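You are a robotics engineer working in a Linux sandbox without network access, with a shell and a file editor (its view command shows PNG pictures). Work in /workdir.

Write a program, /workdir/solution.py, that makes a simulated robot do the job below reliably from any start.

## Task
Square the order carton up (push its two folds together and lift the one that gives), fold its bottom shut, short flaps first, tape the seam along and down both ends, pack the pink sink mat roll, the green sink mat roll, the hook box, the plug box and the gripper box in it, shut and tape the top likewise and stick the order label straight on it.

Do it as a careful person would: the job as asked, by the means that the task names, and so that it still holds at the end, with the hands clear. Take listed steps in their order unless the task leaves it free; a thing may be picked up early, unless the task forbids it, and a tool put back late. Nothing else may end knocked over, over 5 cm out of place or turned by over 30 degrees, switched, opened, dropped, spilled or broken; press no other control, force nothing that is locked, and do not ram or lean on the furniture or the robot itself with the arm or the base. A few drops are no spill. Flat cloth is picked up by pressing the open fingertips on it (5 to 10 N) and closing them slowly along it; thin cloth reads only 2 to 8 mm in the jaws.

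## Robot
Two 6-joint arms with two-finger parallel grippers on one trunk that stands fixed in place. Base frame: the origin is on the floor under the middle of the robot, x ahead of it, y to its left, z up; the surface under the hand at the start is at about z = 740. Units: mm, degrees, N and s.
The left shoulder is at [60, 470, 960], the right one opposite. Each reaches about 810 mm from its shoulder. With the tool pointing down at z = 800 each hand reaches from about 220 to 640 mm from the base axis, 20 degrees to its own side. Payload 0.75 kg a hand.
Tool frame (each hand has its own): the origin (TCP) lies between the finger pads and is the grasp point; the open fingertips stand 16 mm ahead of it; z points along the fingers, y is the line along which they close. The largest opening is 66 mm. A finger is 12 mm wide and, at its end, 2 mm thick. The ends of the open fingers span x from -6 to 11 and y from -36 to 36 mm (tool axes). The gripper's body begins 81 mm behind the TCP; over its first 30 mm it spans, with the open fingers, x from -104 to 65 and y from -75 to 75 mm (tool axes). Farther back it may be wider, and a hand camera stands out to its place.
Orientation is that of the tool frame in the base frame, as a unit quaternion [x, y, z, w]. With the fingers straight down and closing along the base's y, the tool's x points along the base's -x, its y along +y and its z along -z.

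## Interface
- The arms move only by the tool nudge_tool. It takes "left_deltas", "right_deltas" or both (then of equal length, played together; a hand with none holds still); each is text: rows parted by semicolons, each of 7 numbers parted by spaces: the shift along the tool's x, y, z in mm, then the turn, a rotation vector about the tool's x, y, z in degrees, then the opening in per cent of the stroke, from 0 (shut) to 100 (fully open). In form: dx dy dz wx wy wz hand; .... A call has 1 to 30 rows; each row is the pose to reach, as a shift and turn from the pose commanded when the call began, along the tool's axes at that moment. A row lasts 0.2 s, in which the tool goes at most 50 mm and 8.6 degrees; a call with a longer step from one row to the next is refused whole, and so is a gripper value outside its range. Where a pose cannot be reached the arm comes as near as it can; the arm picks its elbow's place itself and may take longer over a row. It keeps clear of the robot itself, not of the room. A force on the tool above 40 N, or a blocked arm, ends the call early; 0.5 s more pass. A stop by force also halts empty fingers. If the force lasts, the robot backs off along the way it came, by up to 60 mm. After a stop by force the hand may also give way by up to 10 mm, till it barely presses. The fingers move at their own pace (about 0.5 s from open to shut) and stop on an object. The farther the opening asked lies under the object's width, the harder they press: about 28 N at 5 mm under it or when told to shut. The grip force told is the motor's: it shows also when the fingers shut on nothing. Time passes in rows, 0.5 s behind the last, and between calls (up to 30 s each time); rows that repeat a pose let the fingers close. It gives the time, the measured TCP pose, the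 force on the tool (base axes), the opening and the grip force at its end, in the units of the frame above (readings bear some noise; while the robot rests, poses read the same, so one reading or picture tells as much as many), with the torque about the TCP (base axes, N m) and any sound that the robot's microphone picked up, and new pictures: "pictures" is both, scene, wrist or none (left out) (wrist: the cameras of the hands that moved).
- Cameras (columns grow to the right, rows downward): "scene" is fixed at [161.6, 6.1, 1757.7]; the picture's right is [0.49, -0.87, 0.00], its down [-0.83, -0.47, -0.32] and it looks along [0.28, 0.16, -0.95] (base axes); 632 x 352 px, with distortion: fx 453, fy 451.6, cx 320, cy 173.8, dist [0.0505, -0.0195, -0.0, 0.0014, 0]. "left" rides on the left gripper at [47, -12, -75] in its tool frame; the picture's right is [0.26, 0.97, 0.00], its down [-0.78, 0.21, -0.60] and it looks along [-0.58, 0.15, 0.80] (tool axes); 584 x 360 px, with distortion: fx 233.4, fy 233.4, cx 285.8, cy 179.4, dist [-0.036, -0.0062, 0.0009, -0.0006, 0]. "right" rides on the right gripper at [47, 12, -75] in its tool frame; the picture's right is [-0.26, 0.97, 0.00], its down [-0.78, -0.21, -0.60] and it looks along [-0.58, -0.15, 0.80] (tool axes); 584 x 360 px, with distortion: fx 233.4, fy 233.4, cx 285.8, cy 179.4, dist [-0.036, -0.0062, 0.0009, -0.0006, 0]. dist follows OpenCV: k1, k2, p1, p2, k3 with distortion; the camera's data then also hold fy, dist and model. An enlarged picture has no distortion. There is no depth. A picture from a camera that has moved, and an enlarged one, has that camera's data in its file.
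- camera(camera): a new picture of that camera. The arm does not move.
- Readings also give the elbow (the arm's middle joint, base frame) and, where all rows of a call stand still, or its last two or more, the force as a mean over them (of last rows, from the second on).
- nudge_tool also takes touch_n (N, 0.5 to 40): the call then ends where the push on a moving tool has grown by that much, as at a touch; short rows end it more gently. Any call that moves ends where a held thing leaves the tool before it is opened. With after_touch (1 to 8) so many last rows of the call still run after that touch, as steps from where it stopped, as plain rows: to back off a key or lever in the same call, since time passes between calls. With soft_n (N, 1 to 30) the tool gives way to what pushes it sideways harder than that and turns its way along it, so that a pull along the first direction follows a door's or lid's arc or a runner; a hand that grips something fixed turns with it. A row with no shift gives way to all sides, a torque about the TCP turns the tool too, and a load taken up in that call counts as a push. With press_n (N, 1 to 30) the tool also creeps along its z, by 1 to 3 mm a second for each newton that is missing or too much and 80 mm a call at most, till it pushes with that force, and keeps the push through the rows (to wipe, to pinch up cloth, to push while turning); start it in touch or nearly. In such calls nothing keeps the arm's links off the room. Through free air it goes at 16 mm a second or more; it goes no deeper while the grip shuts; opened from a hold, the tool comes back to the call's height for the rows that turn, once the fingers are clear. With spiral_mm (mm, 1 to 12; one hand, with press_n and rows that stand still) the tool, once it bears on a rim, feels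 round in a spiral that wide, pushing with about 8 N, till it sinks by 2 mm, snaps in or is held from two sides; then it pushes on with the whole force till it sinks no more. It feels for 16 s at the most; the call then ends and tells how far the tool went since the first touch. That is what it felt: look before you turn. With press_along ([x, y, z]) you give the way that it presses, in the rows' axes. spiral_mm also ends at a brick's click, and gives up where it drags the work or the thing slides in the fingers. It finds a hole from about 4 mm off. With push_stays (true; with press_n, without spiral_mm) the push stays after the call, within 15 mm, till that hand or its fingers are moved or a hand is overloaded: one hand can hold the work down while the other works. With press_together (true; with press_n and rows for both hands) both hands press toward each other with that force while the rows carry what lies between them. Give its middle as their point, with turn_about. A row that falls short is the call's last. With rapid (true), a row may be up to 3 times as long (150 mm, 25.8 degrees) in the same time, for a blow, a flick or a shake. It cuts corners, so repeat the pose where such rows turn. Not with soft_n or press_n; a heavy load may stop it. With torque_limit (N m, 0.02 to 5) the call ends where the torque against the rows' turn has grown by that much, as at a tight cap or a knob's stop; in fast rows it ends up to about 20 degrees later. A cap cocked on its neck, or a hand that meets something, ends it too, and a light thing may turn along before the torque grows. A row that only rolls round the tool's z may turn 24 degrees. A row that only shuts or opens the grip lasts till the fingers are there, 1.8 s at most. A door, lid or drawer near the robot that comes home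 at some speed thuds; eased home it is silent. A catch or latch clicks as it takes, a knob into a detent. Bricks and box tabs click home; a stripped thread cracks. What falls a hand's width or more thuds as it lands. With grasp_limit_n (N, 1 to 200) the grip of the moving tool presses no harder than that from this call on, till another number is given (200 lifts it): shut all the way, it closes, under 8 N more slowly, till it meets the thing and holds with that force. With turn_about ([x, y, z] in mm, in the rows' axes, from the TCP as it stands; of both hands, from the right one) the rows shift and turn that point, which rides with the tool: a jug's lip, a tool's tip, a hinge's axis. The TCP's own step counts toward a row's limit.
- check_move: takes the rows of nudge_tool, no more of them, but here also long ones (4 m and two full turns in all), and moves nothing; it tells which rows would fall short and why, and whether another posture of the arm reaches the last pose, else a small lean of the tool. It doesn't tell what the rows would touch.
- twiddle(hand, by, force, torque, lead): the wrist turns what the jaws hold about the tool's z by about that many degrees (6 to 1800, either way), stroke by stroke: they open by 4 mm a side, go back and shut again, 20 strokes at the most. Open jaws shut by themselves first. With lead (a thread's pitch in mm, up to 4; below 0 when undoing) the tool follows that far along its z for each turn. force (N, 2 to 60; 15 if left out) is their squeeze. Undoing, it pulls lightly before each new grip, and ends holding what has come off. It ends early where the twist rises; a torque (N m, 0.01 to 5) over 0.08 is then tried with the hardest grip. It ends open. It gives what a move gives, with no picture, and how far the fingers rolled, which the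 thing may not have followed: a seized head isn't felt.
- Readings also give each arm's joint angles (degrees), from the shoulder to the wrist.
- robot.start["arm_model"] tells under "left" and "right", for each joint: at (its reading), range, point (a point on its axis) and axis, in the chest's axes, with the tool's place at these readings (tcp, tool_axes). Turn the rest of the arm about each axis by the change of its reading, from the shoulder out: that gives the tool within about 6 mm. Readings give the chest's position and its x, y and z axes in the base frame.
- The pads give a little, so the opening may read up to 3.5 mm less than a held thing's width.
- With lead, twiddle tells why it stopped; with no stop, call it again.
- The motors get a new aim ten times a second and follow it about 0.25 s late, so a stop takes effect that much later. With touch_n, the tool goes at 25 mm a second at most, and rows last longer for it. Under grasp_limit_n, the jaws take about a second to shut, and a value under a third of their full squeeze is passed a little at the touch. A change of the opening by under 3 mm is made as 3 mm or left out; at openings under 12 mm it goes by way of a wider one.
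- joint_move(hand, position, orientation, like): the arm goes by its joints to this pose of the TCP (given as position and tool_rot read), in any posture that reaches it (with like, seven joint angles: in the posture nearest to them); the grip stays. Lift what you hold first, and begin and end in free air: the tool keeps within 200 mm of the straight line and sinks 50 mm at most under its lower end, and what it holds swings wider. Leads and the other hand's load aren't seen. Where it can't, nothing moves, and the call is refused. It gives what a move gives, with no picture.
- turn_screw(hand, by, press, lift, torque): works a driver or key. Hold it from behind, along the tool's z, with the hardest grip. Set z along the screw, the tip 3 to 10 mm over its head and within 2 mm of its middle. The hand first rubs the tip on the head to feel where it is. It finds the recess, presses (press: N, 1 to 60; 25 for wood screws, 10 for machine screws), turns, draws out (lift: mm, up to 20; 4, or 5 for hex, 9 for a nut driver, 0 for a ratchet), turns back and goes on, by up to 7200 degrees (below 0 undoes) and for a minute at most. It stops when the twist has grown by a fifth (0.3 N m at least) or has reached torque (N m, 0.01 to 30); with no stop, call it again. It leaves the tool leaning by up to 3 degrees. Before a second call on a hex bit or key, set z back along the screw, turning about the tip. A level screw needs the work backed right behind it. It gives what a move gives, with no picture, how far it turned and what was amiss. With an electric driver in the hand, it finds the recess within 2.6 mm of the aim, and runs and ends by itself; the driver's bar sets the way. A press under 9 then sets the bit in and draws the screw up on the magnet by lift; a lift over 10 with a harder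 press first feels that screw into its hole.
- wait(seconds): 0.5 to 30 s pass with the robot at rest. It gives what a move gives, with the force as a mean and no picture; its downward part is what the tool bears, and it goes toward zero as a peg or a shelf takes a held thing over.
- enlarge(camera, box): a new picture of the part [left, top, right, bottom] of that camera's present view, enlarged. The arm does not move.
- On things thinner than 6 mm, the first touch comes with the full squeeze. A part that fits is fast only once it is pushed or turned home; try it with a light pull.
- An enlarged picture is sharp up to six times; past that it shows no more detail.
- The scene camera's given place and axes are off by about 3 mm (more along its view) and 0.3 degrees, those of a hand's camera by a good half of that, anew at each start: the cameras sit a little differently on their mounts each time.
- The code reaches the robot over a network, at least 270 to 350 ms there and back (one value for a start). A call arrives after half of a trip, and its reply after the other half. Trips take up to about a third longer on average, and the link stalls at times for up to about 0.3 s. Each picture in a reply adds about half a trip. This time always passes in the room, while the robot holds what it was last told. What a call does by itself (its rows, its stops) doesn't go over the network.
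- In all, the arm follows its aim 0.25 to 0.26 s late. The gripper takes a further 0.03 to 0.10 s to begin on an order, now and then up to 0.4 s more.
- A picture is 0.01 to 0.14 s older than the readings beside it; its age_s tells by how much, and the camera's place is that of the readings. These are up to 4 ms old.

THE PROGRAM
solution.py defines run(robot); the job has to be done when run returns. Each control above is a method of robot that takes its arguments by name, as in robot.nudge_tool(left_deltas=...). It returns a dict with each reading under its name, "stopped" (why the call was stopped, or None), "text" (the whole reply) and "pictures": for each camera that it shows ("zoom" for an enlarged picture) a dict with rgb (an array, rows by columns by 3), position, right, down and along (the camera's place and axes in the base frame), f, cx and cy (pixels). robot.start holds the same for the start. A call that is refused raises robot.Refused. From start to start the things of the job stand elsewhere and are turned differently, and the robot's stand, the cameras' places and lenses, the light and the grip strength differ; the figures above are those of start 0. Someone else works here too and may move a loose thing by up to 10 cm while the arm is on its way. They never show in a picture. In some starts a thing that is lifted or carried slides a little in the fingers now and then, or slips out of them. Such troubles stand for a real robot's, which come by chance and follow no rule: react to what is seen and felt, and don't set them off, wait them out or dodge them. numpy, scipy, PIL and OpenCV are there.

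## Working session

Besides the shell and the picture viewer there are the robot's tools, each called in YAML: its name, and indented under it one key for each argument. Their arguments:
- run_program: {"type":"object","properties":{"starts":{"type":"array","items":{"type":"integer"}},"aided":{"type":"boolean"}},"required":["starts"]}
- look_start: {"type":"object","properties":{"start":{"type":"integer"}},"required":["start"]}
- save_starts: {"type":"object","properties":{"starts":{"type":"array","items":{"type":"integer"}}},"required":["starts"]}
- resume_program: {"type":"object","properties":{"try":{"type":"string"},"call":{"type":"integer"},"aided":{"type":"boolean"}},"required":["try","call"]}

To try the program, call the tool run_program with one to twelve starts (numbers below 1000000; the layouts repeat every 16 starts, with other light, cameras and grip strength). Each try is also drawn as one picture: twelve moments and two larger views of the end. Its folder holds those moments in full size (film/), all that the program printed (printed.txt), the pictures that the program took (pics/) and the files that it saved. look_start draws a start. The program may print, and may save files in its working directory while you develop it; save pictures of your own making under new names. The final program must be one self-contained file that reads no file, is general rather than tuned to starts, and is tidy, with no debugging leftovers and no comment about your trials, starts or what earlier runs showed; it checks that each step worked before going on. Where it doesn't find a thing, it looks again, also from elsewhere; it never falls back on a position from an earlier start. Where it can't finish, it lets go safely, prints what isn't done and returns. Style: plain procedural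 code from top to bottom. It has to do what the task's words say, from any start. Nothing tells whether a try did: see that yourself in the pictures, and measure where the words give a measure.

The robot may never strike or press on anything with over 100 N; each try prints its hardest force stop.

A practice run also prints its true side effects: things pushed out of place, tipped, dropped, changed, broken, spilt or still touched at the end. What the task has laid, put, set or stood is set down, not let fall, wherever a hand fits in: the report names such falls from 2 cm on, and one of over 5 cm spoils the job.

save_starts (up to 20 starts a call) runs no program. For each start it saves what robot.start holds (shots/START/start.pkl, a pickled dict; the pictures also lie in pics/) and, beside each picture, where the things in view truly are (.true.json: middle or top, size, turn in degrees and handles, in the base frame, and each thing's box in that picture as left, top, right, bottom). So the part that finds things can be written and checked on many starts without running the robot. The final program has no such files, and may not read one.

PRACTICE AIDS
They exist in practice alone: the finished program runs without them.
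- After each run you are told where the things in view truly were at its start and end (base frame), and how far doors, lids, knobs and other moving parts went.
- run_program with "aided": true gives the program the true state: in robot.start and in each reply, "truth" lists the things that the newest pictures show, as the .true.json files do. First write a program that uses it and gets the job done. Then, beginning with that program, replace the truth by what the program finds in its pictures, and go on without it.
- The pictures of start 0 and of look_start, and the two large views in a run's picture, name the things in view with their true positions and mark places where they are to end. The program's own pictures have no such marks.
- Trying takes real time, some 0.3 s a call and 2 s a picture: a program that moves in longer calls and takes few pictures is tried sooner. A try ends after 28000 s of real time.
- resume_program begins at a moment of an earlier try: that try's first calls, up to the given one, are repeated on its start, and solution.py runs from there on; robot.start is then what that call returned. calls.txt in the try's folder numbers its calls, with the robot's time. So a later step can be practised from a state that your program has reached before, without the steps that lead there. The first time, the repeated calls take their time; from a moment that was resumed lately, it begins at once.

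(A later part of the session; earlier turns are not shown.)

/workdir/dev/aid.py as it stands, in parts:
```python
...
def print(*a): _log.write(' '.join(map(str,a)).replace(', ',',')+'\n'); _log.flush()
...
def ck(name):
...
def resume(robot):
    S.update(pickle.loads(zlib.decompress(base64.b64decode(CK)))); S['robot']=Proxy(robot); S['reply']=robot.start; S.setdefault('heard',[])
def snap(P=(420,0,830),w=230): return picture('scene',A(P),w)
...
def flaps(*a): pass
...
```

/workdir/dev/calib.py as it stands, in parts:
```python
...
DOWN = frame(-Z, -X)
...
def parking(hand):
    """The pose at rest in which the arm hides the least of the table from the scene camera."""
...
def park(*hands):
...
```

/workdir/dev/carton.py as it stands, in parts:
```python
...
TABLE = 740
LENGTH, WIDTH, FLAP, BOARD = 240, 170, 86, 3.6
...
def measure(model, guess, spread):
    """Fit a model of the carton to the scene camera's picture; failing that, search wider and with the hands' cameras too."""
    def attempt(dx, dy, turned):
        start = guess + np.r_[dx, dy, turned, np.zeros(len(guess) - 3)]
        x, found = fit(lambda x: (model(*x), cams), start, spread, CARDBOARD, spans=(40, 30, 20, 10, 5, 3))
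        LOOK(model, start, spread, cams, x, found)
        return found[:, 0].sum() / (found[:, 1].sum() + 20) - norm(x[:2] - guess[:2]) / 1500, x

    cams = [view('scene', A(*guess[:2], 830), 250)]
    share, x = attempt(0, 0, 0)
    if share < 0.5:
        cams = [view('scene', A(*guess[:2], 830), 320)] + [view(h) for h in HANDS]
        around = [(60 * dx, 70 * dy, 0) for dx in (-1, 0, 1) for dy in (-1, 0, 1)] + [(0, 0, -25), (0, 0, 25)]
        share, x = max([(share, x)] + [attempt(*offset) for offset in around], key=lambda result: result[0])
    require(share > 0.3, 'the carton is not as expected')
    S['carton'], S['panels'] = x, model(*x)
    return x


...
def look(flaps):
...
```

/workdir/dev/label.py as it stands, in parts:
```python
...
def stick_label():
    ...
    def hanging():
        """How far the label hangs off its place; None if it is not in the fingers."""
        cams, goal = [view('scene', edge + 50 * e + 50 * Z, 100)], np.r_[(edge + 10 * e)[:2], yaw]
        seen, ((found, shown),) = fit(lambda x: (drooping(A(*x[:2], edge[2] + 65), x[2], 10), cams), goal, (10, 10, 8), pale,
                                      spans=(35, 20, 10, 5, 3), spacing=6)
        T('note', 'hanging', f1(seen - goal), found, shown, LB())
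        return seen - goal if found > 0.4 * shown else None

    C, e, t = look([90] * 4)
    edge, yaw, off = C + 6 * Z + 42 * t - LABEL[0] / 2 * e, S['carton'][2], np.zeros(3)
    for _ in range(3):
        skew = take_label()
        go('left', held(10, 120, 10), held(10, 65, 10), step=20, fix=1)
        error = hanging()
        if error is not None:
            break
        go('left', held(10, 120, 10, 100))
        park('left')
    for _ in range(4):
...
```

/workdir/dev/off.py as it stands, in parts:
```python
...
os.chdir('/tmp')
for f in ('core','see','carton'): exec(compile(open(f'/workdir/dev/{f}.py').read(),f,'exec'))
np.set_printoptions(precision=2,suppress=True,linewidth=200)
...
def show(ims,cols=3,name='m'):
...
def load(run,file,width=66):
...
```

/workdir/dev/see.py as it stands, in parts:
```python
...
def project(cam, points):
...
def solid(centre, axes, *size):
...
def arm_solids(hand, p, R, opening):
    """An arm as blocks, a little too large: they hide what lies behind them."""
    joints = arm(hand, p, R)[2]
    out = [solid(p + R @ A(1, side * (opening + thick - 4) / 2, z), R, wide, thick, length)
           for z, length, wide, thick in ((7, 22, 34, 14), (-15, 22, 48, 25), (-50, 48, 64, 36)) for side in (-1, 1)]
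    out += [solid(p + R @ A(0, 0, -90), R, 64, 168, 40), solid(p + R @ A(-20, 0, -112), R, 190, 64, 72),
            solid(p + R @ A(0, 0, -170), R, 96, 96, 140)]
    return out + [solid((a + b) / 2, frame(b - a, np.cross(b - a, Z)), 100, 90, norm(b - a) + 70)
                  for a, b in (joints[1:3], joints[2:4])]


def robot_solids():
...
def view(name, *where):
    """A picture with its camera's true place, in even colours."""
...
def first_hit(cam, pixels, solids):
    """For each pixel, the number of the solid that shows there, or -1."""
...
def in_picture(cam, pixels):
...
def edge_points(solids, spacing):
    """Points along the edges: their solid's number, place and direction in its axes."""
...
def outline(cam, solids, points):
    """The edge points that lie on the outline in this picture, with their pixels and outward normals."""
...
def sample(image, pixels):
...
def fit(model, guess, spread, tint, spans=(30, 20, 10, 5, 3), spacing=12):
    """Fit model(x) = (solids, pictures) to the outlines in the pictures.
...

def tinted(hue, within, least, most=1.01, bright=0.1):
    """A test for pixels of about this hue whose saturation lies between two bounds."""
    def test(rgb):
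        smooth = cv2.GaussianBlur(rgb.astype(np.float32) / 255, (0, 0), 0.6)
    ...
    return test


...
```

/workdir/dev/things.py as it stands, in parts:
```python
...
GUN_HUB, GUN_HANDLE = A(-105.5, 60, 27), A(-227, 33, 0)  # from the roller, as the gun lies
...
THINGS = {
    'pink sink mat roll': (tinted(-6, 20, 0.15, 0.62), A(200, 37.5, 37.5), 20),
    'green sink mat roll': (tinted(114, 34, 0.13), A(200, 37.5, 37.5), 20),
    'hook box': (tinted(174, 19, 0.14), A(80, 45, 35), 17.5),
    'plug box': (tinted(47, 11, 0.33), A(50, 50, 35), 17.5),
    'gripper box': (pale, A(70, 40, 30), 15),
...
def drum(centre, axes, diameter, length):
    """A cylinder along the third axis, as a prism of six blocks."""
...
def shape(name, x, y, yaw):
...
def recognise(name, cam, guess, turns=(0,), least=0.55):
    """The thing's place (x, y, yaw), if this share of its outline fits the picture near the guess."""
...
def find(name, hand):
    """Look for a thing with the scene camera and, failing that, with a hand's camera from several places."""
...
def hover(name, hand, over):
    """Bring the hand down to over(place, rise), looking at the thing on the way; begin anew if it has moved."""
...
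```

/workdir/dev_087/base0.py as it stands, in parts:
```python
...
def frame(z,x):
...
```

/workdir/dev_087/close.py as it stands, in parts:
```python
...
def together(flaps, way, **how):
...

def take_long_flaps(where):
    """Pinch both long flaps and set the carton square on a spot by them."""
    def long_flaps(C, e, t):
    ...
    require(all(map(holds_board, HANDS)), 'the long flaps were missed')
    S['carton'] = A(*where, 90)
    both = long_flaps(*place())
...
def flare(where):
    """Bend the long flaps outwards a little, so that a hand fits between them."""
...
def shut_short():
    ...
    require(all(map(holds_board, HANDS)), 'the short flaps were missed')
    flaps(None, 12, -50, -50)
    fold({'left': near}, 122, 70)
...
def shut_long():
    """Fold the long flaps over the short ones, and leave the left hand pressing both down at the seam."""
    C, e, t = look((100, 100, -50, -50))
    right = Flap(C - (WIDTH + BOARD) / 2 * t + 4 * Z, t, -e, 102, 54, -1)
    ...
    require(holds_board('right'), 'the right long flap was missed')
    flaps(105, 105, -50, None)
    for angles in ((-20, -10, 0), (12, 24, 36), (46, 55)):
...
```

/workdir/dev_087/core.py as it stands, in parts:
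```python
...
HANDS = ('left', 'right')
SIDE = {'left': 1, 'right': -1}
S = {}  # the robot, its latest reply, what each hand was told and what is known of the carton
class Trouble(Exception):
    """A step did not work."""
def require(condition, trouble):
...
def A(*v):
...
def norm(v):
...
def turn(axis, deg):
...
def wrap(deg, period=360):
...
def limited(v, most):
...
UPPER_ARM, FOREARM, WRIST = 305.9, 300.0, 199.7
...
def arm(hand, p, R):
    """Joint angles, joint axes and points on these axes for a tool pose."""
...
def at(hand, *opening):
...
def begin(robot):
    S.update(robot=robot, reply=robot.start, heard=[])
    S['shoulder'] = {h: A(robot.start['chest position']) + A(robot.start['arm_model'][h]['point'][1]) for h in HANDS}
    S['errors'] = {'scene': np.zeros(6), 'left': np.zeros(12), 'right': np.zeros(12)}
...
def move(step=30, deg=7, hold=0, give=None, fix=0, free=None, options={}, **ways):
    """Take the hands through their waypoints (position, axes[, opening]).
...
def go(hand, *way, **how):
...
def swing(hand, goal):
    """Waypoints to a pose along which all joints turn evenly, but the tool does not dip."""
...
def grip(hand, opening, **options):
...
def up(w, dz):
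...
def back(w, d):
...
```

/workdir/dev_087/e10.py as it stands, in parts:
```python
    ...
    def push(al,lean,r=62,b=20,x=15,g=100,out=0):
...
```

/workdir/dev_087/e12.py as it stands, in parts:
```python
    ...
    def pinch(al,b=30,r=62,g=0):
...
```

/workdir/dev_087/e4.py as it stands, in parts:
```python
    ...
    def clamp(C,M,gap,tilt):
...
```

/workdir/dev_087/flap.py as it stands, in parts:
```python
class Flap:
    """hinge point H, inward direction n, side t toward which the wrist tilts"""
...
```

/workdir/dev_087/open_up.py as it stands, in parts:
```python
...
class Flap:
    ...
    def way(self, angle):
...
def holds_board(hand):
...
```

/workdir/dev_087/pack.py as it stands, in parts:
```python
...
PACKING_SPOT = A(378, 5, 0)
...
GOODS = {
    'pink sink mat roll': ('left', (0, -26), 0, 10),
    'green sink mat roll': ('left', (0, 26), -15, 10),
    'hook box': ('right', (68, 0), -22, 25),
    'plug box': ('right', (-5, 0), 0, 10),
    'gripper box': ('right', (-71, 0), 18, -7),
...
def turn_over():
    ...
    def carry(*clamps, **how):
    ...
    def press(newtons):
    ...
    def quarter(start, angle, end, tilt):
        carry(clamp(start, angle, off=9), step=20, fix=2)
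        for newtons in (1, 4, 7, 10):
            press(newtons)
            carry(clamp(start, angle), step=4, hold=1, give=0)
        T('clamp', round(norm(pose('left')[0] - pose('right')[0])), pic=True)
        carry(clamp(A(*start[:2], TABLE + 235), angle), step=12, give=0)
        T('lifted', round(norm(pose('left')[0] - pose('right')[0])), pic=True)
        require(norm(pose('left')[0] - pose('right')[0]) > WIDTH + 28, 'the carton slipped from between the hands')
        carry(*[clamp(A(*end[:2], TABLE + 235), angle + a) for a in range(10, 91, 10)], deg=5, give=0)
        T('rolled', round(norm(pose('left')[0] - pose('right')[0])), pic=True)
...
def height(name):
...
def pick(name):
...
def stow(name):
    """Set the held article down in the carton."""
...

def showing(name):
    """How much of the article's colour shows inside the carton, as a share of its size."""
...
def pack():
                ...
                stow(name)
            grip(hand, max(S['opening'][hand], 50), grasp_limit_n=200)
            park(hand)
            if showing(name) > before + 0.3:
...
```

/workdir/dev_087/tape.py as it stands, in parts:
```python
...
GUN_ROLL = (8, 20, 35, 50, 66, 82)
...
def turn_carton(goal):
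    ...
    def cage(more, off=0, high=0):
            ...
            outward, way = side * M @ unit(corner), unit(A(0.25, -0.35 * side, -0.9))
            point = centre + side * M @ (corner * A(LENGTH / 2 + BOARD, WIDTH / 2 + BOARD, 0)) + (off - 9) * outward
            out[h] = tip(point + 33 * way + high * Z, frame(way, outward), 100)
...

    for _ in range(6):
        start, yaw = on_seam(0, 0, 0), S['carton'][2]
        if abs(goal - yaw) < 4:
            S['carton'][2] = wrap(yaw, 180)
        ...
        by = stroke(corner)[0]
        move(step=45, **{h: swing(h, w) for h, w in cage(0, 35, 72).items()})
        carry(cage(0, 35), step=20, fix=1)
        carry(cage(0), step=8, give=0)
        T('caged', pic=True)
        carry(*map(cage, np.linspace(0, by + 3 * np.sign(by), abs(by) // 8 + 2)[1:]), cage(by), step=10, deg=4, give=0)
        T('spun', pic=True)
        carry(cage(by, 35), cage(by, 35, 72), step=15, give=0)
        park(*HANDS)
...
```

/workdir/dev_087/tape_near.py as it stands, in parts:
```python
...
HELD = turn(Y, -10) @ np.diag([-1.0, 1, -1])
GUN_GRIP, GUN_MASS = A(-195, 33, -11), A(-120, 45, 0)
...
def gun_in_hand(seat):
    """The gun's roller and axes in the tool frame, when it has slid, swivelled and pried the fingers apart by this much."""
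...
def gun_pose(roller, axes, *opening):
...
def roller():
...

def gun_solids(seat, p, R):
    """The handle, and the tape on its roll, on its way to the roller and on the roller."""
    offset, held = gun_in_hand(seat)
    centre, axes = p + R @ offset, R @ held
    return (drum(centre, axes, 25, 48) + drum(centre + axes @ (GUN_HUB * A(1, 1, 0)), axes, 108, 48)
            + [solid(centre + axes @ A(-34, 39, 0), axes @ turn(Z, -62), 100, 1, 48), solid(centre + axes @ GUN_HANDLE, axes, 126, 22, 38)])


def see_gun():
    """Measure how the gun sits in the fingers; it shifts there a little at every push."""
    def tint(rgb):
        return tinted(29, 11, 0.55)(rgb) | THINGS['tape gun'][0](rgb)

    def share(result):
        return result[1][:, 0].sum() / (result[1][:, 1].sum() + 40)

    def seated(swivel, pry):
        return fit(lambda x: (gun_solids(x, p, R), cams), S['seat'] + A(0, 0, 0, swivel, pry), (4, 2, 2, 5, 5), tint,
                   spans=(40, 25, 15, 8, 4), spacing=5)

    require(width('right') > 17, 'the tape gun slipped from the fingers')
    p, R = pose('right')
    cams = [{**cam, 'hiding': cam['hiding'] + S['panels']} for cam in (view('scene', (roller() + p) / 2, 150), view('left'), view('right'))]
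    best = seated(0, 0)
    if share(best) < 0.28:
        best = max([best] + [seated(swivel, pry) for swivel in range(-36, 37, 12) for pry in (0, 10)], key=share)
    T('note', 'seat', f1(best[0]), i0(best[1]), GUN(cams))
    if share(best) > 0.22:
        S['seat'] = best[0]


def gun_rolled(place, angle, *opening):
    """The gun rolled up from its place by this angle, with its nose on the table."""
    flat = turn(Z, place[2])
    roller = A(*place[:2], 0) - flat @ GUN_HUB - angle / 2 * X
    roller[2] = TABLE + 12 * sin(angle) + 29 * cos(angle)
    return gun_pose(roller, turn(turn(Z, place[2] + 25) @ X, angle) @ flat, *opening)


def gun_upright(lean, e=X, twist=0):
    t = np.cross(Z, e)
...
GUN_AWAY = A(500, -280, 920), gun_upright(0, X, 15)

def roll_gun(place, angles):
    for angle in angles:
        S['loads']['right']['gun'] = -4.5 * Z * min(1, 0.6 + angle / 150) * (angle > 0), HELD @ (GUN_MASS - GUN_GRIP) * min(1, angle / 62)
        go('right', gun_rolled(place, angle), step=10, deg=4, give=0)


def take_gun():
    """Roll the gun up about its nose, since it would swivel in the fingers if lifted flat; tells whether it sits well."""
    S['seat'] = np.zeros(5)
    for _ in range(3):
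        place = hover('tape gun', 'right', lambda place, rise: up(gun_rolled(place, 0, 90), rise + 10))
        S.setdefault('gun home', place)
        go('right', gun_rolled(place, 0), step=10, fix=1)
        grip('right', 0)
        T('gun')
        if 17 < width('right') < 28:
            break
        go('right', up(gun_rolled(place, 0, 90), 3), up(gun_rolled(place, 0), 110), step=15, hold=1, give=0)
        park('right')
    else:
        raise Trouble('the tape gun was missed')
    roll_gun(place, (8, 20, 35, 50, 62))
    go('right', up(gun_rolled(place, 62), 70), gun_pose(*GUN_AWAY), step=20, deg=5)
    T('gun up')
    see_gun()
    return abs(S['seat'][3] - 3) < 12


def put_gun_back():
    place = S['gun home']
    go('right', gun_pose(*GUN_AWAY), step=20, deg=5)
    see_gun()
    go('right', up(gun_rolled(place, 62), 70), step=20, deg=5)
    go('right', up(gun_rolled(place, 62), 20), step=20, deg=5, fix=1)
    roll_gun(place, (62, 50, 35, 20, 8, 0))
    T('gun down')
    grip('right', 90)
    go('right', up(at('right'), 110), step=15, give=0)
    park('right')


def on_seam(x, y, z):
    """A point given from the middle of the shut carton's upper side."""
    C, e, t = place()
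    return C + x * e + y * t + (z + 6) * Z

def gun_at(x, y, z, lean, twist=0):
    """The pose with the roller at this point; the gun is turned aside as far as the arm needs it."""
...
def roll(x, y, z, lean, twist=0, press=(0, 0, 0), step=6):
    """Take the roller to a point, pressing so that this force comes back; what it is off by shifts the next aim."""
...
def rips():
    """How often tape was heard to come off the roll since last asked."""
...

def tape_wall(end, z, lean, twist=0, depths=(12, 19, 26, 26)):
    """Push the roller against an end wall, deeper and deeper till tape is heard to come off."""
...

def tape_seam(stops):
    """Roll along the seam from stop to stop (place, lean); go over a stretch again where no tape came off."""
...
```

```bash
cd /workdir; cat > /tmp/ed.py <<'E'
def edit(p,*pairs):
    p='/workdir/dev/'+p+'.py'; s=open(p).read()
    for a,b in pairs:
        assert s.count(a)==1,(p,a,s.count(a))
        s=s.replace(a,b)
    open(p,'w').write(s)
def block(p,start,end,new):
    p='/workdir/dev/'+p+'.py'; s=open(p).read(); i=s.index(start); j=s.index(end,i+1) if end else len(s)
    open(p,'w').write(s[:i]+new+s[j:])
E
python3 - <<'E'
exec(open('/tmp/ed.py').read())
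block('tape','def gun_solids','def gun_rolled','''def gun_solids(seat, p, R):
    """The rounded handle as two blocks, and the tape on its roll, on its way to the roller and on the roller."""
    offset, held = gun_in_hand(seat)
    centre, axes = p + R @ offset, R @ held
    return ([solid(centre + axes @ GUN_HANDLE, axes, 126, *size) for size in ((22, 34), (16, 40))]
            + drum(centre + axes @ (GUN_HUB * A(1, 1, 0)), axes, 108, 48)
            + [solid(centre + axes @ A(-34, 39, 0), axes @ turn(Z, -62), 100, 1, 48)] + drum(centre, axes, 25, 48))


def see_grasp():
    """Measure with the hand's own camera how the gun sits in the fingers; it shifts there a little at every push."""
    require(width('right') > 17, 'the tape gun slipped from the fingers')
    p, R = pose('right')
    cams = [{**view('right'), 'hiding': []}]
    fits = [fit(lambda x: (gun_solids(x, p, R)[:2], cams), S['grasp'] + A(0, 0, out, swivel, 0), (12, 2, 15, 10, 6),
                tinted(3, 13, 0.3, bright=0.06), spans=(40, 25, 15, 8, 4), spacing=2)
            for out, swivel in ((0, 0), (30, 0), (0, -20), (0, 20))]
    grasp, found = max(fits, key=lambda f: share(f[1]) - norm(f[0] - S['grasp']) / 300)
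    if share(found) > 0.45:
        S['grasp'] = grasp
    S['seat'] = S['grasp'].copy()
    T('note', 'grasp', f1(grasp), i0(found[0]), GUN(cams))


def see_gun():
    """Measure the grasp, and with the other cameras how far the gun is off the place that follows from it."""
    def tint(rgb):
        return tinted(29, 11, 0.58)(rgb) | THINGS['tape gun'][0](rgb)

    see_grasp()
    p, R = pose('right')
    cams = [{**cam, 'hiding': cam['hiding'] + S['panels']} for cam in (view('scene', (roller() + p) / 2, 150), view('left'))]
    offset, found = fit(lambda x: (gun_solids(S['grasp'] + np.r_[x, 0, 0], p, R), cams), S['gun offset'], (3, 3, 4), tint,
                        spans=(25, 15, 8, 4), spacing=5)
    T('note', 'offset', f1(offset), i0(found), GUN(cams))
    if share(found) > 0.25:
        S['gun offset'] = limited(offset, 16)
    S['seat'][:3] += S['gun offset']


''')
edit('see',('''def tinted(''','''def share(found):
    """The share of an outline that a fit has found; a short outline counts for less."""
    return found[:, 0].sum() / (found[:, 1].sum() + 20)


def tinted('''))
edit('carton',("return found[:, 0].sum() / (found[:, 1].sum() + 20) - norm","return share(found) - norm"),("    share, x = attempt(0, 0, 0)\n    if share < 0.5:","    score, x = attempt(0, 0, 0)\n    if score < 0.5:"),("share, x = max([(share, x)]","score, x = max([(score, x)]"),("require(share > 0.3","require(score > 0.3"))
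E
cat > /tmp/g6.py <<'E'
exec(open('/tmp/g2.py').read())
def GUN(*a): return ''
log=[]
def T(*a): log.append(a)
def f1(v): return np.round(v,1)
def i0(v): return v
def width(h): return 22
S['panels']=[]; t0=time.time()
for run in sorted({d['run'] for d in D}):
    S['gun offset']=np.zeros(3); out=[]; ds=[d for d in D if d['run']==run]
    for k,d in enumerate(ds):
        cams=dict(zip(('scene','left','right'),cams_of(d)))
        if not d['seat'].any(): S['grasp']=np.zeros(5)
        pose=lambda h:(d['p'],d['R']); view=lambda n,*a:cams[n]
        see_gun(); nxt=ds[k+1]['seat'] if k+1<len(ds) and ds[k+1]['seat'].any() else None
        out.append(np.r_[err(d,S['seat'])[3:],S['gun offset'],share(log[-1][3]),gun_in_hand(S['seat'])[0]-gun_in_hand(nxt)[0] if nxt is not None else [np.nan]*3,err(d,nxt)[3:] if nxt is not None else [np.nan]*3])
    o=A(out); print(run,'centre err',o[:,:3].mean(0).round(),o[:,:3].std(0).round(1),'old',np.nanmean(o[:,10:],0).round(),np.nanstd(o[:,10:],0).round(1),'offset',o[:,3:6].mean(0).round(),o[:,3:6].std(0).round(1),'share',np.percentile(o[:,6],[0,50]).round(2),'roller new-old',np.nanmean(o[:,7:10],0).round(),np.nanstd(o[:,7:10],0).round(1))
print((time.time()-t0)/len(D))
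E
python3 /tmp/g6.py
```

```text
18 centre err [-0.  3.  3.] [2.1 1.2 2.6] old [-1.  3.  3.] [1.7 1.5 1.2] offset [ 6.  0. -5.] [1.7 1.1 3.1] share [0.19 0.54] roller new-old [ 1. -0.  1.] [2.6 3.5 3.6]
19 centre err [ 4. -2. -3.] [2.8 1.2 1.2] old [ 6. -2. -1.] [3.5 1.6 2.2] offset [ 5. -4. -8.] [2.1 1.5 1.1] share [0.19 0.53] roller new-old [-5.  6.  2.] [4.3 5.2 1.5]
20 centre err [-0. -4.  3.] [2.7 2.  3.4] old [ 1. -4.  3.] [8.2 2.5 1.5] offset [-2. -1. -5.] [3.  1.9 4.4] share [0.15 0.52] roller new-old [-3.  4.  1.] [6.9 6.8 1.4]
22 centre err [-0.  1. -2.] [1.3 1.4 1.6] old [-0.  0. -3.] [1.3 1.  1.2] offset [ 2.  2. -7.] [1.7 0.9 2.4] share [0.28 0.64] roller new-old [ 1.  0. -0.] [1.3 1.9 0.9]
23 centre err [ 2. -1.  4.] [2.1 2.1 1.5] old [1. 0. 5.] [2.5 1.5 1.8] offset [ 5. -3. -7.] [1.8 1.9 2.1] share [0.28 0.39] roller new-old [0. 1. 1.] [3.3 2.  1.4]
24 centre err [-2. -2. -7.] [2.5 1.5 2.2] old [-0. -1. -6.] [1.9 1.6 2. ] offset [ 4. -1. -7.] [1.7 2.3 3.4] share [0.31 0.43] roller new-old [-1.  2. -0.] [2.1 3.4 3.2]
25 centre err [-1. -4. -0.] [1.3 0.9 2.3] old [-2. -5.  1.] [2.4 2.6 1.9] offset [-2.  1. -8.] [0.8 1.2 2.9] share [0.23 0.52] roller new-old [1. 1. 1.] [1.7 5.2 3. ]
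26 centre err [ 2.  1. -7.] [1.2 1.8 1.6] old [ 4.  0. -7.] [2.8 1.6 8.4] offset [ 3. -1. -7.] [1.1 1.8 2.2] share [0.13 0.51] roller new-old [-2.  3.  1.] [2.7 2.  1.4]
27 centre err [ 0. -2. -2.] [0.6 1.1 1.4] old [ 1. -1.  1.] [1.4 0.9 0.8] offset [ 1. -3. -5.] [0.5 1.6 1.3] share [0.3  0.41] roller new-old [-2.  2.  2.] [1.5 1.6 1.1]
29 centre err [-1.  4. -3.] [1.5 1.6 1.4] old [-1.  3. -2.] [1.8 1.3 1.1] offset [-2.  0. -7.] [1.4 1.5 1.8] share [0.22 0.59] roller new-old [-0.  2.  0.] [1.7 2.3 1.5]
0.36686047073453665
```

```bash
cd /workdir; sed -i 's/((22, 34), (16, 40))/((22, 24), (16, 30))/' dev/tape.py; sed -i "s/    o=A(out); print(run,/    o=A(out); print(run,'grasp0',log[-2*len(ds)][2],/" /tmp/g6.py; python3 /tmp/g6.py | cut -c1-230
```

```text
18 grasp0 [-9.2  0.4  1.6  6.2  1.8] centre err [-1.  3.  1.] [1.6 1.3 1.6] old [-1.  3.  3.] [1.7 1.5 1.2] offset [ 5.  0. -3.] [1.7 1.6 2.7] share [0.2  0.48] roller new-old [ 1. -2.  2.] [3.1 4.  2.2]
19 grasp0 [-3.   1.6 -1.6  7.3  1.1] centre err [ 4. -3. -3.] [2.8 1.5 1.2] old [ 6. -2. -1.] [3.5 1.6 2.2] offset [ 5. -4. -3.] [2.3 1.6 1.2] share [0.19 0.53] roller new-old [-5.  6.  2.] [4.3 5.6 1.4]
20 grasp0 [-2.1  1.  -4.3  9.9  0.9] centre err [ 1. -3.  3.] [3.3 2.3 2.9] old [ 1. -4.  3.] [8.2 2.5 1.5] offset [-3. -1.  0.] [3.2 2.4 4.3] share [0.17 0.54] roller new-old [-2.  4.  1.] [6.3 7.5 1.9]
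22 grasp0 [-2.6  0.6  1.5  5.3  1.3] centre err [-1.  1. -3.] [1.2 1.  1.4] old [-0.  0. -3.] [1.3 1.  1.2] offset [ 0.  2. -3.] [1.9 1.3 2.3] share [0.29 0.65] roller new-old [ 1. -1.  0.] [1.3 1.1 1. ]
23 grasp0 [-3.7  2.7 -0.   8.7  1.1] centre err [ 2. -1.  4.] [2.3 2.2 1.5] old [1. 0. 5.] [2.5 1.5 1.8] offset [ 4. -3. -1.] [1.8 1.9 2. ] share [0.3  0.38] roller new-old [0. 1. 1.] [3.2 2.  1.4]
24 grasp0 [-6.5  2.2  4.9  9.9  1.6] centre err [-2. -1. -8.] [2.5 1.5 2.7] old [-0. -1. -6.] [1.9 1.6 2. ] offset [ 4. -1. -3.] [2.  2.6 4.5] share [0.31 0.4 ] roller new-old [-2.  2.  0.] [2.2 3.9 3.6]
25 grasp0 [-3.1  2.3  1.3  7.4  1.6] centre err [-1. -4. -1.] [1.3 1.  2.2] old [-2. -5.  1.] [2.4 2.6 1.9] offset [-2.  1. -4.] [0.6 1.2 2.6] share [0.2  0.56] roller new-old [1. 1. 2.] [1.7 5.3 4.3]
26 grasp0 [-4.8  0.6  2.1  5.8  0.9] centre err [ 2.  0. -7.] [1.5 1.8 1.4] old [ 4.  0. -7.] [2.8 1.6 8.4] offset [ 3. -2. -2.] [1.3 1.9 2. ] share [0.14 0.5 ] roller new-old [-2.  2.  1.] [2.3 2.7 1.2]
27 grasp0 [-6.   2.  -3.3  9.3  0.9] centre err [-0. -2. -2.] [0.7 1.1 1.3] old [ 1. -1.  1.] [1.4 0.9 0.8] offset [ 0. -2. -1.] [0.5 1.6 1.3] share [0.29 0.42] roller new-old [-2.  2.  2.] [1.4 1.6 0.9]
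29 grasp0 [-1.3  0.9  0.7  5.6  1. ] centre err [-1.  4. -2.] [1.7 1.9 1.2] old [-1.  3. -2.] [1.8 1.3 1.1] offset [-2.  0. -2.] [1.5 1.9 1.7] share [0.2  0.58] roller new-old [-0.  2.  0.] [1.6 2.4 1.5]
0.32700075674802065
```

```bash
cd /workdir; python3 - <<'E'
exec(open('/tmp/ed.py').read())
edit('tape',("S['grasp'] + np.r_[x, 0, 0], p, R), cams), S['gun offset'], (3, 3, 4), tint,","S['grasp'] + x, p, R), cams), S['gun offset'], (3, 2, 3, 1, 2), tint,"),
("S['gun offset'] = limited(offset, 16)\n    S['seat'][:3] += S['gun offset']","S['gun offset'] = np.clip(offset, *np.outer((-1, 1), (10, 8, 10, 3, 4)))\n    S['seat'] += S['gun offset']"))
E
sed -i "s/S\['gun offset'\]=np.zeros(3)/S['gun offset']=np.zeros(5)/; s/S\['gun offset'\],share/S['gun offset'][[0,2,4]],share/; s/'grasp0',log\[-2\*len(ds)\]\[2\],//" /tmp/g6.py; python3 /tmp/g6.py | cut -c1-230
```

```text
18 centre err [-0.  2.  3.] [1.8 1.  1.1] old [-1.  3.  3.] [1.7 1.5 1.2] offset [ 5.  0. -1.] [2.  1.2 0.7] share [0.39 0.59] roller new-old [ 1. -1. -0.] [2.1 2.7 0.3]
19 centre err [-0. -3. -2.] [1.8 1.2 1.2] old [ 6. -2. -1.] [3.5 1.6 2.2] offset [ 0. -0. -1.] [1.9 1.2 0.7] share [0.41 0.58] roller new-old [-10.   8.   0.] [6.  6.1 1.3]
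20 centre err [ 2. -6.  4.] [2.6 1.6 1.9] old [ 1. -4.  3.] [8.2 2.5 1.5] offset [-2.  2. -1.] [3.  2.1 1.5] share [0.2  0.54] roller new-old [-1.  3.  0.] [6.9 9.4 0.9]
22 centre err [-1.  1. -1.] [1.8 1.3 0.7] old [-0.  0. -3.] [1.3 1.  1.2] offset [-1. -1.  0.] [2.4 1.2 0.7] share [0.35 0.7 ] roller new-old [ 0. -2. -1.] [1.7 1.7 1.2]
23 centre err [ 2. -1.  4.] [2.  1.6 1.1] old [1. 0. 5.] [2.5 1.5 1.8] offset [ 4. -1.  0.] [1.7 0.8 0.7] share [0.32 0.41] roller new-old [1. 0. 0.] [3.  2.2 1.2]
24 centre err [-1. -2. -5.] [1.6 1.1 1.4] old [-0. -1. -6.] [1.9 1.6 2. ] offset [5. 1. 0.] [2.1 1.7 0.9] share [0.32 0.48] roller new-old [-1.  1. -1.] [2.  2.9 3.1]
25 centre err [-2. -5.  0.] [2.9 1.6 1.9] old [-2. -5.  1.] [2.4 2.6 1.9] offset [-3. -2.  0.] [2.7 1.4 1.3] share [0.25 0.55] roller new-old [ 0. -2.  1.] [1.9 2.  4.4]
26 centre err [ 2. -1. -5.] [2.  1.7 0.7] old [ 4.  0. -7.] [2.8 1.6 8.4] offset [ 3.  1. -0.] [1.7 1.1 0.8] share [0.21 0.63] roller new-old [-1.  1.  0.] [1.4 1.7 1.3]
27 centre err [-0. -2. -3.] [0.7 0.7 1.2] old [ 1. -1.  1.] [1.4 0.9 0.8] offset [ 0. -1.  0.] [0.6 1.1 0.5] share [0.36 0.44] roller new-old [-2.  1.  2.] [1.8 1.4 0.9]
29 centre err [-1.  2. -2.] [1.6 1.2 1.1] old [-1.  3. -2.] [1.8 1.3 1.1] offset [-2. -1.  0.] [1.6 1.2 1. ] share [0.3  0.59] roller new-old [ 1. -2. -0.] [2.4 3.1 0.7]
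0.3183277500793338
```

```bash
cd /workdir; python3 - <<'E'
exec(open('/tmp/ed.py').read())
edit('tape',("    S['seat'] = S['grasp'].copy()\n","    S['seat'] = S['grasp'] + S['gun offset']\n"),("    S['seat'] += S['gun offset']","    S['seat'] = S['grasp'] + S['gun offset']"))
block('tape','def roll_gun','def on_seam','''def roll_gun(place, angles):
    """Roll the gun up or down about its nose, since it would swivel in the fingers if carried flat."""
    for angle in angles:
        S['loads']['right']['gun'] = -4.5 * Z * min(1, 0.6 + angle / 150) * (angle > 0), HELD @ (GUN_MASS - GUN_GRIP) * min(1, angle / 62)
        if holds_gun():
            go('right', gun_rolled(place, angle), step=10, deg=4, give=0)
            T('gun roll', angle, hands='right')


def release_gun():
    S['loads']['right'].clear()
    grip('right', 90)
    go('right', up(at('right'), 130), step=15, give=0)


def grasp_gun():
    """Close the fingers on the handle of the lying gun; gives the gun's place."""
    S['grasp'], S['gun offset'], S['seat'] = np.zeros((3, 5))
    for _ in range(3):
        place = hover('tape gun', 'right', lambda place, rise: up(gun_rolled(place, 0, 90), rise + 10))
        go('right', gun_rolled(place, 0), step=10, fix=1)
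        grip('right', 0)
        T('gun')
        if holds_gun():
            return place
        release_gun()
        park('right')
    raise Trouble('the tape gun was missed')


def sits_well():
    along, _, out, swivel, _ = S['grasp']
    return along > -32 and out < 13 and abs(swivel - 6) < 13


def take_gun():
    """Lift the gun, anew if it slips or does not sit well, and bring it above the far wall."""
    for last in (False, False, False, True):
        place = grasp_gun()
        if S['gun drift'] is not None:
            S['gun home'], S['gun drift'] = place + S['gun drift'], None
        roll_gun(place, GUN_ROLL)
        if holds_gun():
            go('right', up(gun_rolled(place, GUN_ROLL[-1]), 70), gun_pose(*GUN_AWAY), step=20, deg=5)
        T('gun up')
        if not holds_gun():
            release_gun()
            park('right')
            continue
        see_gun()
        if sits_well() or last:
            break
        put_gun_back()
    S['shift'] = np.zeros(3)
    see_grasp()
    go('right', gun_at(152, -160, 30, 16), gun_at(152, 0, 30, 16), step=20, fix=1)
    see_gun()


def put_gun_back():
    """Lay the gun down where it was taken from, and slide it there if it has ended elsewhere."""
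    home = S['gun home']
    go('right', gun_pose(*GUN_AWAY), up(gun_rolled(home, GUN_ROLL[-1]), 70), step=20, deg=5)
    see_grasp()
    go('right', up(gun_rolled(home, GUN_ROLL[-1]), 20), step=20, deg=5, fix=1)
    roll_gun(home, (*GUN_ROLL[::-1], 0))
    T('gun down')
    for last in (False, False, True):
        release_gun()
        place = recognise('tape gun', view('right'), home)
        drift = home - (find('tape gun', 'right') if place is None else place)
        S['gun drift'] = A(*drift[:2], wrap(drift[2]))
        T('note', 'drift', f1(S['gun drift']))
        if norm(S['gun drift'] * A(1, 1, 1.5)) < 20 or last:
            break
        grasp_gun()
        go('right', gun_rolled(home, 0), step=8, deg=3, give=10, fix=1)
    park('right')


''')
edit('tape',("    require(width('right') > 17, 'the tape gun slipped from the fingers')\n","    require(holds_gun(), 'the tape gun slipped from the fingers')\n"),
("def see_grasp():","""def holds_gun():
    return 17 < width('right') < 40


def see_grasp():"""))
block('tape','def tape_wall','def tape_seam','''def face_wall(z):
    """Bring the roller before the far wall at this height; take the gun anew if it no longer sits well."""
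    for last in (False, True):
        if roller()[2] > on_seam(0, 0, 0)[2]:
            go('right', gun_at(154, 0, 0, 12), step=12)
        roll(147, 0, z, 7, step=10)
        see_gun()
        if sits_well() or last:
            break
        go('right', gun_at(154, 0, 0, 12), gun_at(152, 0, 30, 16), gun_at(152, -160, 30, 16), step=15)
        put_gun_back()
        take_gun()


def tape_wall():
    """Push the roller against the far wall at three heights, deeper and deeper till tape is heard to come off."""
    for z in (-50, -30, -11):
        for depth in (15, 21, 26, 26):
            face_wall(z)
            for x in (145, 141):
                roll(x, 0, z, 7)
            rips()
            roll(136 - depth, 0, z, 7, 3.5 * place()[1], step=30)
            roll(145, 0, z, 7, step=10)
            see_grasp()
            if rips():
                break


''')
edit('tape',("+ (off - 9) * outward","+ (off - 15) * outward"),("cage(0, 35, 72)","cage(0, 41, 72)"),("carry(cage(0, 35), step=20","carry(cage(0, 41), step=20"),("cage(by, 35), cage(by, 35, 72)","cage(by, 41), cage(by, 41, 72)"),
("    for _ in range(6):\n        start, yaw","    slack = 5\n    for tolerance in (4, 4, 4, 4, 6, 8, 10):\n        start, yaw"),("if abs(goal - yaw) < 4:","if abs(goal - yaw) < tolerance:"),
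("by + 3 * np.sign(by)","by + slack * np.sign(by)"),
("        look([90] * 4)\n    raise Trouble('the carton does not turn')","        look([90] * 4)\n        slack = np.clip(slack + 0.7 * (yaw + by - S['carton'][2]) * np.sign(by), 0, 14)\n    raise Trouble('the carton does not turn')"))
edit('core',("    S.update(robot=robot, reply=robot.start, heard=[])\n","    S.update({'robot': robot, 'reply': robot.start, 'heard': [], 'upright': False, 'gun drift': np.zeros(3)})\n"))
edit('aid',("S.setdefault('heard',[])","S.setdefault('heard',[]); S.setdefault('gun drift',np.zeros(3))"))
E
cat dev/full.py dev/e44.py; grep -h "look standing" runs/087_start2[09]/log.txt | sed -n '8,13p;31,35p' | cut -c1-110
```

```text
def run(robot):
    begin(robot); S['robot']=Proxy(robot); S['upright']=False
    job()
def run(robot):
    resume(robot)
    try:
        tape(); ck('t0')
    except Trouble as e: print(e)
  look standing [404,-10,165,89,90,90,90,90] -> [405.9,-9.1,165.3,89.2] [90,90,90,90] [[106,134]] ||  in[408,-
  look standing [406,-9,-15,89,90,90,90,90] -> [405.8,-6.8,-14.6,89.1] [90,90,90,90] [[104,134]] ||  in[408,-9
  look standing [398,-10,0,89,90,90,90,90] -> [392.6,-8.6,0.9,89.1] [90,90,90,90] [[96,124]] ||  in[394,-12,92
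  look standing [393,-9,1,89,90,90,90,90] -> [392.7,-8.7,1.0,89.2] [90,90,90,90] [[99,124]] ||  in[394,-12,921
  look standing [378,5,0,90,0,0,0,0] -> [380.1,6.1,-0.4,90.1] [4,0,1,1] [[124,158]] ||  in[386,3,748],179
  look standing [378,5,0,90,0,0,-18,-18] -> [378.5,2.9,0.7,90.1] [-1,0,-16,-17] [[141,171]] || BT=-18 in[383,1
  look standing [410,-10,165,91,90,90,90,90] -> [411.1,-9.9,164.3,90.6] [90,90,90,90] [[90,97]] || 
  look standing [411,-10,-16,91,90,90,90,90] -> [411.4,-9.9,-15.7,90.7] [90,90,90,90] [[92,97]] || 
  look standing [410,-10,0,91,90,90,90,90] -> [405.7,-9.3,-0.8,90.8] [90,90,90,90] [[91,93]] || 
  look standing [406,-9,-1,91,90,90,90,90] -> [405.8,-9.3,-0.9,90.9] [90,90,90,90] [[92,93]] || 
  look standing [406,-9,-1,91,90,90,90,90] -> [405.4,-9.1,-0.9,90.9] [90,90,90,90] [[87,93]] || 
```

```bash
cd /workdir; python3 - <<'E'
exec(open('/tmp/ed.py').read())
edit('tape',("(off - 15) * outward","(off - 13) * outward"),("slack = 5","slack = 3"))
block('pack','def showing',None,'''def look_inside(hand):
    C, e, _ = place()
    go(hand, up(at(hand), max(0, TABLE + 245 - at(hand)[0][2])))
    go(hand, *swing(hand, (A(*C[:2], TABLE + 245) - 70 * e, turn(e, -10 * SIDE[hand]) @ DOWN, 100)), hold=2)
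    return view(hand)


def showing(name, cam):
    """How much of the article's colour shows inside the carton, as a share of its size."""
    tint, size, _ = THINGS[name]
    C, e, t = place()
    x, y = np.mgrid[-114:115:3, -78:79:3]
    level = A(*C[:2], TABLE + height(name)) + x[..., None] * e + y[..., None] * t
    return sample(tint(cam['rgb']).astype(np.float32), project(cam, level)).sum() * 9 / size[:2].prod()


def pack():
    flare(PACKING_SPOT)
    cam = None
    for name, (hand, *_) in GOODS.items():
        before = showing(name, cam) if cam else 0
        for _ in range(5):
            if pick(name):
                stow(name)
                cam = look_inside(hand)
                T('note', 'packed', name, round(before, 2), round(showing(name, cam), 2))
            grip(hand, 100, grasp_limit_n=200)
            park(hand)
            look((0, 0, -18, -18))
            if cam and showing(name, cam) > before + 0.3:
                break
        else:
            raise Trouble(f'the {name} could not be packed')
        ck(name[:4])
        T('note', [(k, i0(v['centre'])) for v in S['robot'].truth for k in [v['name'][:4]] if k in ('sink','hook','plug','grip') and abs(v['centre'][1]) < 150])
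''')
edit('pack',("            grip(hand, 100, grasp_limit_n=200)\n","            grip(hand, max(S['opening'][hand], 50), grasp_limit_n=200)\n"),
('''        carry(clamp(start, angle, off=9), step=20, fix=2)
        for newtons in (1, 4, 7, 10):
            press(newtons)
            carry(clamp(start, angle), step=4, hold=1, give=0)
        T('clamp', round(norm(pose('left')[0] - pose('right')[0])), pic=True)
        carry(clamp(A(*start[:2], TABLE + 235), angle), step=12, give=0)
        T('lifted', round(norm(pose('left')[0] - pose('right')[0])), pic=True)
        require(norm(pose('left')[0] - pose('right')[0]) > WIDTH + 28, 'the carton slipped from between the hands')
''','''        for firmest in (10, 12, 14):
            carry(clamp(start, angle, off=9), step=20, fix=2)
            for newtons in np.linspace(1, firmest, 4):
                press(newtons)
                carry(clamp(start, angle), step=4, hold=1, give=0)
            T('clamp', round(norm(pose('left')[0] - pose('right')[0])), pic=True)
            carry(clamp(A(*start[:2], TABLE + 235), angle), step=12, give=0)
            T('lifted', round(norm(pose('left')[0] - pose('right')[0])), pic=True)
            if norm(pose('left')[0] - pose('right')[0]) > WIDTH + 28:
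                break
            press(0)
            carry(clamp(A(*start[:2], TABLE + 235), angle, off=30), clamp(start, angle, off=30), step=15)
        else:
            raise Trouble('the carton slips from between the hands')
'''))
block('close',"    C, e, t = place()\n    both, angle","    S['carton'] = A(*where, 90)",'''    for _ in range(3):
        both, angle = long_flaps(*place()), -S['carton'][6:].mean()
        move(step=45, **{h: swing(h, up(f.pinch(angle, 100, lean=15), 110)) for h, f in both.items()})
        together(both, lambda f: [up(f.pinch(angle, 100, lean=15), 60)], fix=1)
        together(both, lambda f: [f.pinch(angle, 100, lean=15)], step=15)
        together(both, lambda f: [f.pinch(max(12, angle))], hold=3, give=0)
        T('pinch', pic=True)
        if all(map(holds_board, HANDS)):
            break
        withdraw(*HANDS)
        look(S['carton'][4:])
    else:
        raise Trouble('the long flaps were missed')
''')
edit('close',('''def take_long_flaps(''','''def withdraw(*hands):
    """Open the fingers, draw them back and park the hands."""
    move(hold=2, give=0, **{h: [at(h, 100)] for h in hands})
    move(step=15, give=0, **{h: [back(at(h), 70)] for h in hands})
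    park(*hands)


def take_long_flaps('''))
block('close',"    C, e, t = place()\n    n = np.cross(t, Z)","    flaps(None, 12",'''    for _ in range(3):
        C, e, t = place()
        n = np.cross(t, Z)
        near, far = Flap(C - 122 * e, n, t, 10, 22), Flap(C + 122 * e, -n, -t, 18, 38)
        start = {'left': near.pinch(0, 80), 'right': far.pinch(0, 80, lean=12)}
        flaps(0, 0, -50, -50)
        move(step=45, **{h: swing(h, up(back(start[h], 60), 40)) for h in HANDS})
        move(**{h: [back(start[h], 60)] for h in HANDS}, fix=1)
        move(step=15, **{h: [start[h]] for h in HANDS})
        move(left=[at('left', 0)], right=[far.pinch(12)], hold=3, give=0)
        T('pinch', pic=True)
        if all(map(holds_board, HANDS)):
            break
        withdraw(*HANDS)
        look((0, 0, -50, -50))
    else:
        raise Trouble('the short flaps were missed')
''')
block('close',"    C, e, t = look((100, 100, -50, -50))","    flaps(105, 105, -50, None)",'''    for _ in range(3):
        C, e, t = look((100, 100, -50, -50))
        right = Flap(C - (WIDTH + BOARD) / 2 * t + 4 * Z, t, -e, 102, 54, -1)
        first = right.pinch(-50, 100, 60, lean=-32)
        above = (first[0] + 60 * right.way(-45), *first[1:])
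        go('right', up(above, 20), above)
        go('right', first, step=12)
        go('right', right.pinch(-42, 0, 60, lean=-32), right.pinch(-32, 0, 60), step=7, hold=2, give=0)
        T('pinch', pic=True)
        if holds_board('right'):
            break
        go('right', at('right', 100), above, up(above, 60), step=12, give=0)
    else:
        raise Trouble('the right long flap was missed')
''')
E
cat > /tmp/p1.py <<'E'
exec(open('/tmp/reg.py').read())
for s in range(56):
    d=pickle.load(open(f'/workdir/shots/{s}/start.pkl','rb')); S['lens']=d['pictures']['scene']
    r={h:parking(h) for h in HANDS}; w={h:round(arm(h,*r[h][:2])[0][0]+7.5) for h in HANDS}
    lens = {**S['lens'], **{k: A(S['lens'][k]) for k in ('position', 'right', 'down', 'along')}}
    pts=np.mgrid[270:660:20,-450:451:20,760:901:140].reshape(3,-1).T; hid=first_hit(lens,project(lens,pts),[b for h in HANDS for b in arm_solids(h,*r[h][:2],66)])>=0
    c=(abs(pts[:,1])<200)&(pts[:,0]<560); g=(abs(pts[:,1])>=200)&(pts[:,2]<800); inp=in_picture(lens,project(lens,pts))
    if any(w.values()) or hid[c].mean()>0 or hid[g].mean()>.03: print(s,lens['position'].round(),w,'carton hidden %.2f goods %.2f out of picture %.2f'%(hid[c].mean(),hid[g].mean(),1-inp[g].mean()))
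E
python3 /tmp/p1.py
```

```text
16 [ 215. -670. 1356.] {'left': 0, 'right': -60} carton hidden 0.00 goods 0.00 out of picture 0.07
32 [-203. -834. 2125.] {'left': 0, 'right': -60} carton hidden 0.02 goods 0.18 out of picture 0.00
39 [  41.  492. 1623.] {'left': -90, 'right': 0} carton hidden 0.00 goods 0.00 out of picture 0.02
42 [ -261. -1505.  2183.] {'left': 0, 'right': -90} carton hidden 0.17 goods 0.10 out of picture 0.00
50 [-525. -981. 1700.] {'left': 0, 'right': 0} carton hidden 0.81 goods 0.24 out of picture 0.00
51 [ -440. -1588.  1927.] {'left': 0, 'right': 0} carton hidden 0.44 goods 0.49 out of picture 0.00
53 [ 157. -547. 1551.] {'left': 0, 'right': -30} carton hidden 0.00 goods 0.03 out of picture 0.14
```

```bash
cd /workdir; python3 - <<'E'
exec(open('/tmp/ed.py').read())
edit('see',('''    return out + [solid((a + b) / 2, frame(b - a, np.cross(b - a, Z)), 100, 90, norm(b - a) + 70)
                  for a, b in (joints[1:3], joints[2:4])]
''','''    upper, fore = (frame(b - a, axes[1]) for a, b in (joints[1:3], joints[2:4]))
    return out + [solid(joints[1], upper, 120, 100, 130), solid((joints[1] + joints[2]) / 2, upper, 56, 70, UPPER_ARM),
                  solid(joints[2] + 40 * fore[:, 2], fore, 110, 90, 200), solid(joints[3] - 80 * fore[:, 2], fore, 62, 62, 220)]
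'''),("    joints = arm(hand, p, R)[2]\n    out = [solid(p + R @ A(1, side","    _, axes, joints = arm(hand, p, R)\n    out = [solid(p + R @ A(1, side"))
E
cat > /tmp/p2.py <<'E'
exec(open('/tmp/reg.py').read())
ims=[]
for s,box in ((0,(0,0,632,352)),(16,(0,0,632,352)),(39,(0,0,632,352)),(50,(130,20,490,352)),(51,(160,60,460,300)),(42,(160,60,460,330))):
    d=pickle.load(open(f'/workdir/shots/{s}/start.pkl','rb')); S['reply']=d
    c=d['pictures']['scene']; cam={**c,'hiding':[],**{k:A(c[k]) for k in ('position','right','down','along')}}
    sol=robot_solids(); im=cv2.resize(np.clip(c['rgb']*1.5,0,255).astype(np.uint8),None,fx=2,fy=2)
    for u in outline(cam,sol,edge_points(sol,6))[1]: cv2.circle(im,tuple(int(v*2) for v in u),1,(0,255,0),-1)
    im=im[box[1]*2:box[3]*2,box[0]*2:box[2]*2]; ims.append(cv2.resize(im,None,fx=min(520/im.shape[1],480/im.shape[0]),fy=min(520/im.shape[1],480/im.shape[0]),interpolation=cv2.INTER_AREA))
show(ims,3)
E
python3 /tmp/p2.py; python3 /tmp/p1.py
```

```text
16 [ 215. -670. 1356.] {'left': 0, 'right': -60} carton hidden 0.00 goods 0.00 out of picture 0.07
32 [-203. -834. 2125.] {'left': 0, 'right': -60} carton hidden 0.02 goods 0.14 out of picture 0.00
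39 [  41.  492. 1623.] {'left': -90, 'right': 0} carton hidden 0.00 goods 0.00 out of picture 0.02
42 [ -261. -1505.  2183.] {'left': 0, 'right': -90} carton hidden 0.18 goods 0.11 out of picture 0.00
50 [-525. -981. 1700.] {'left': 0, 'right': -90} carton hidden 0.59 goods 0.58 out of picture 0.00
51 [ -440. -1588.  1927.] {'left': 0, 'right': 0} carton hidden 0.42 goods 0.47 out of picture 0.00
53 [ 157. -547. 1551.] {'left': 0, 'right': -30} carton hidden 0.00 goods 0.01 out of picture 0.14
```

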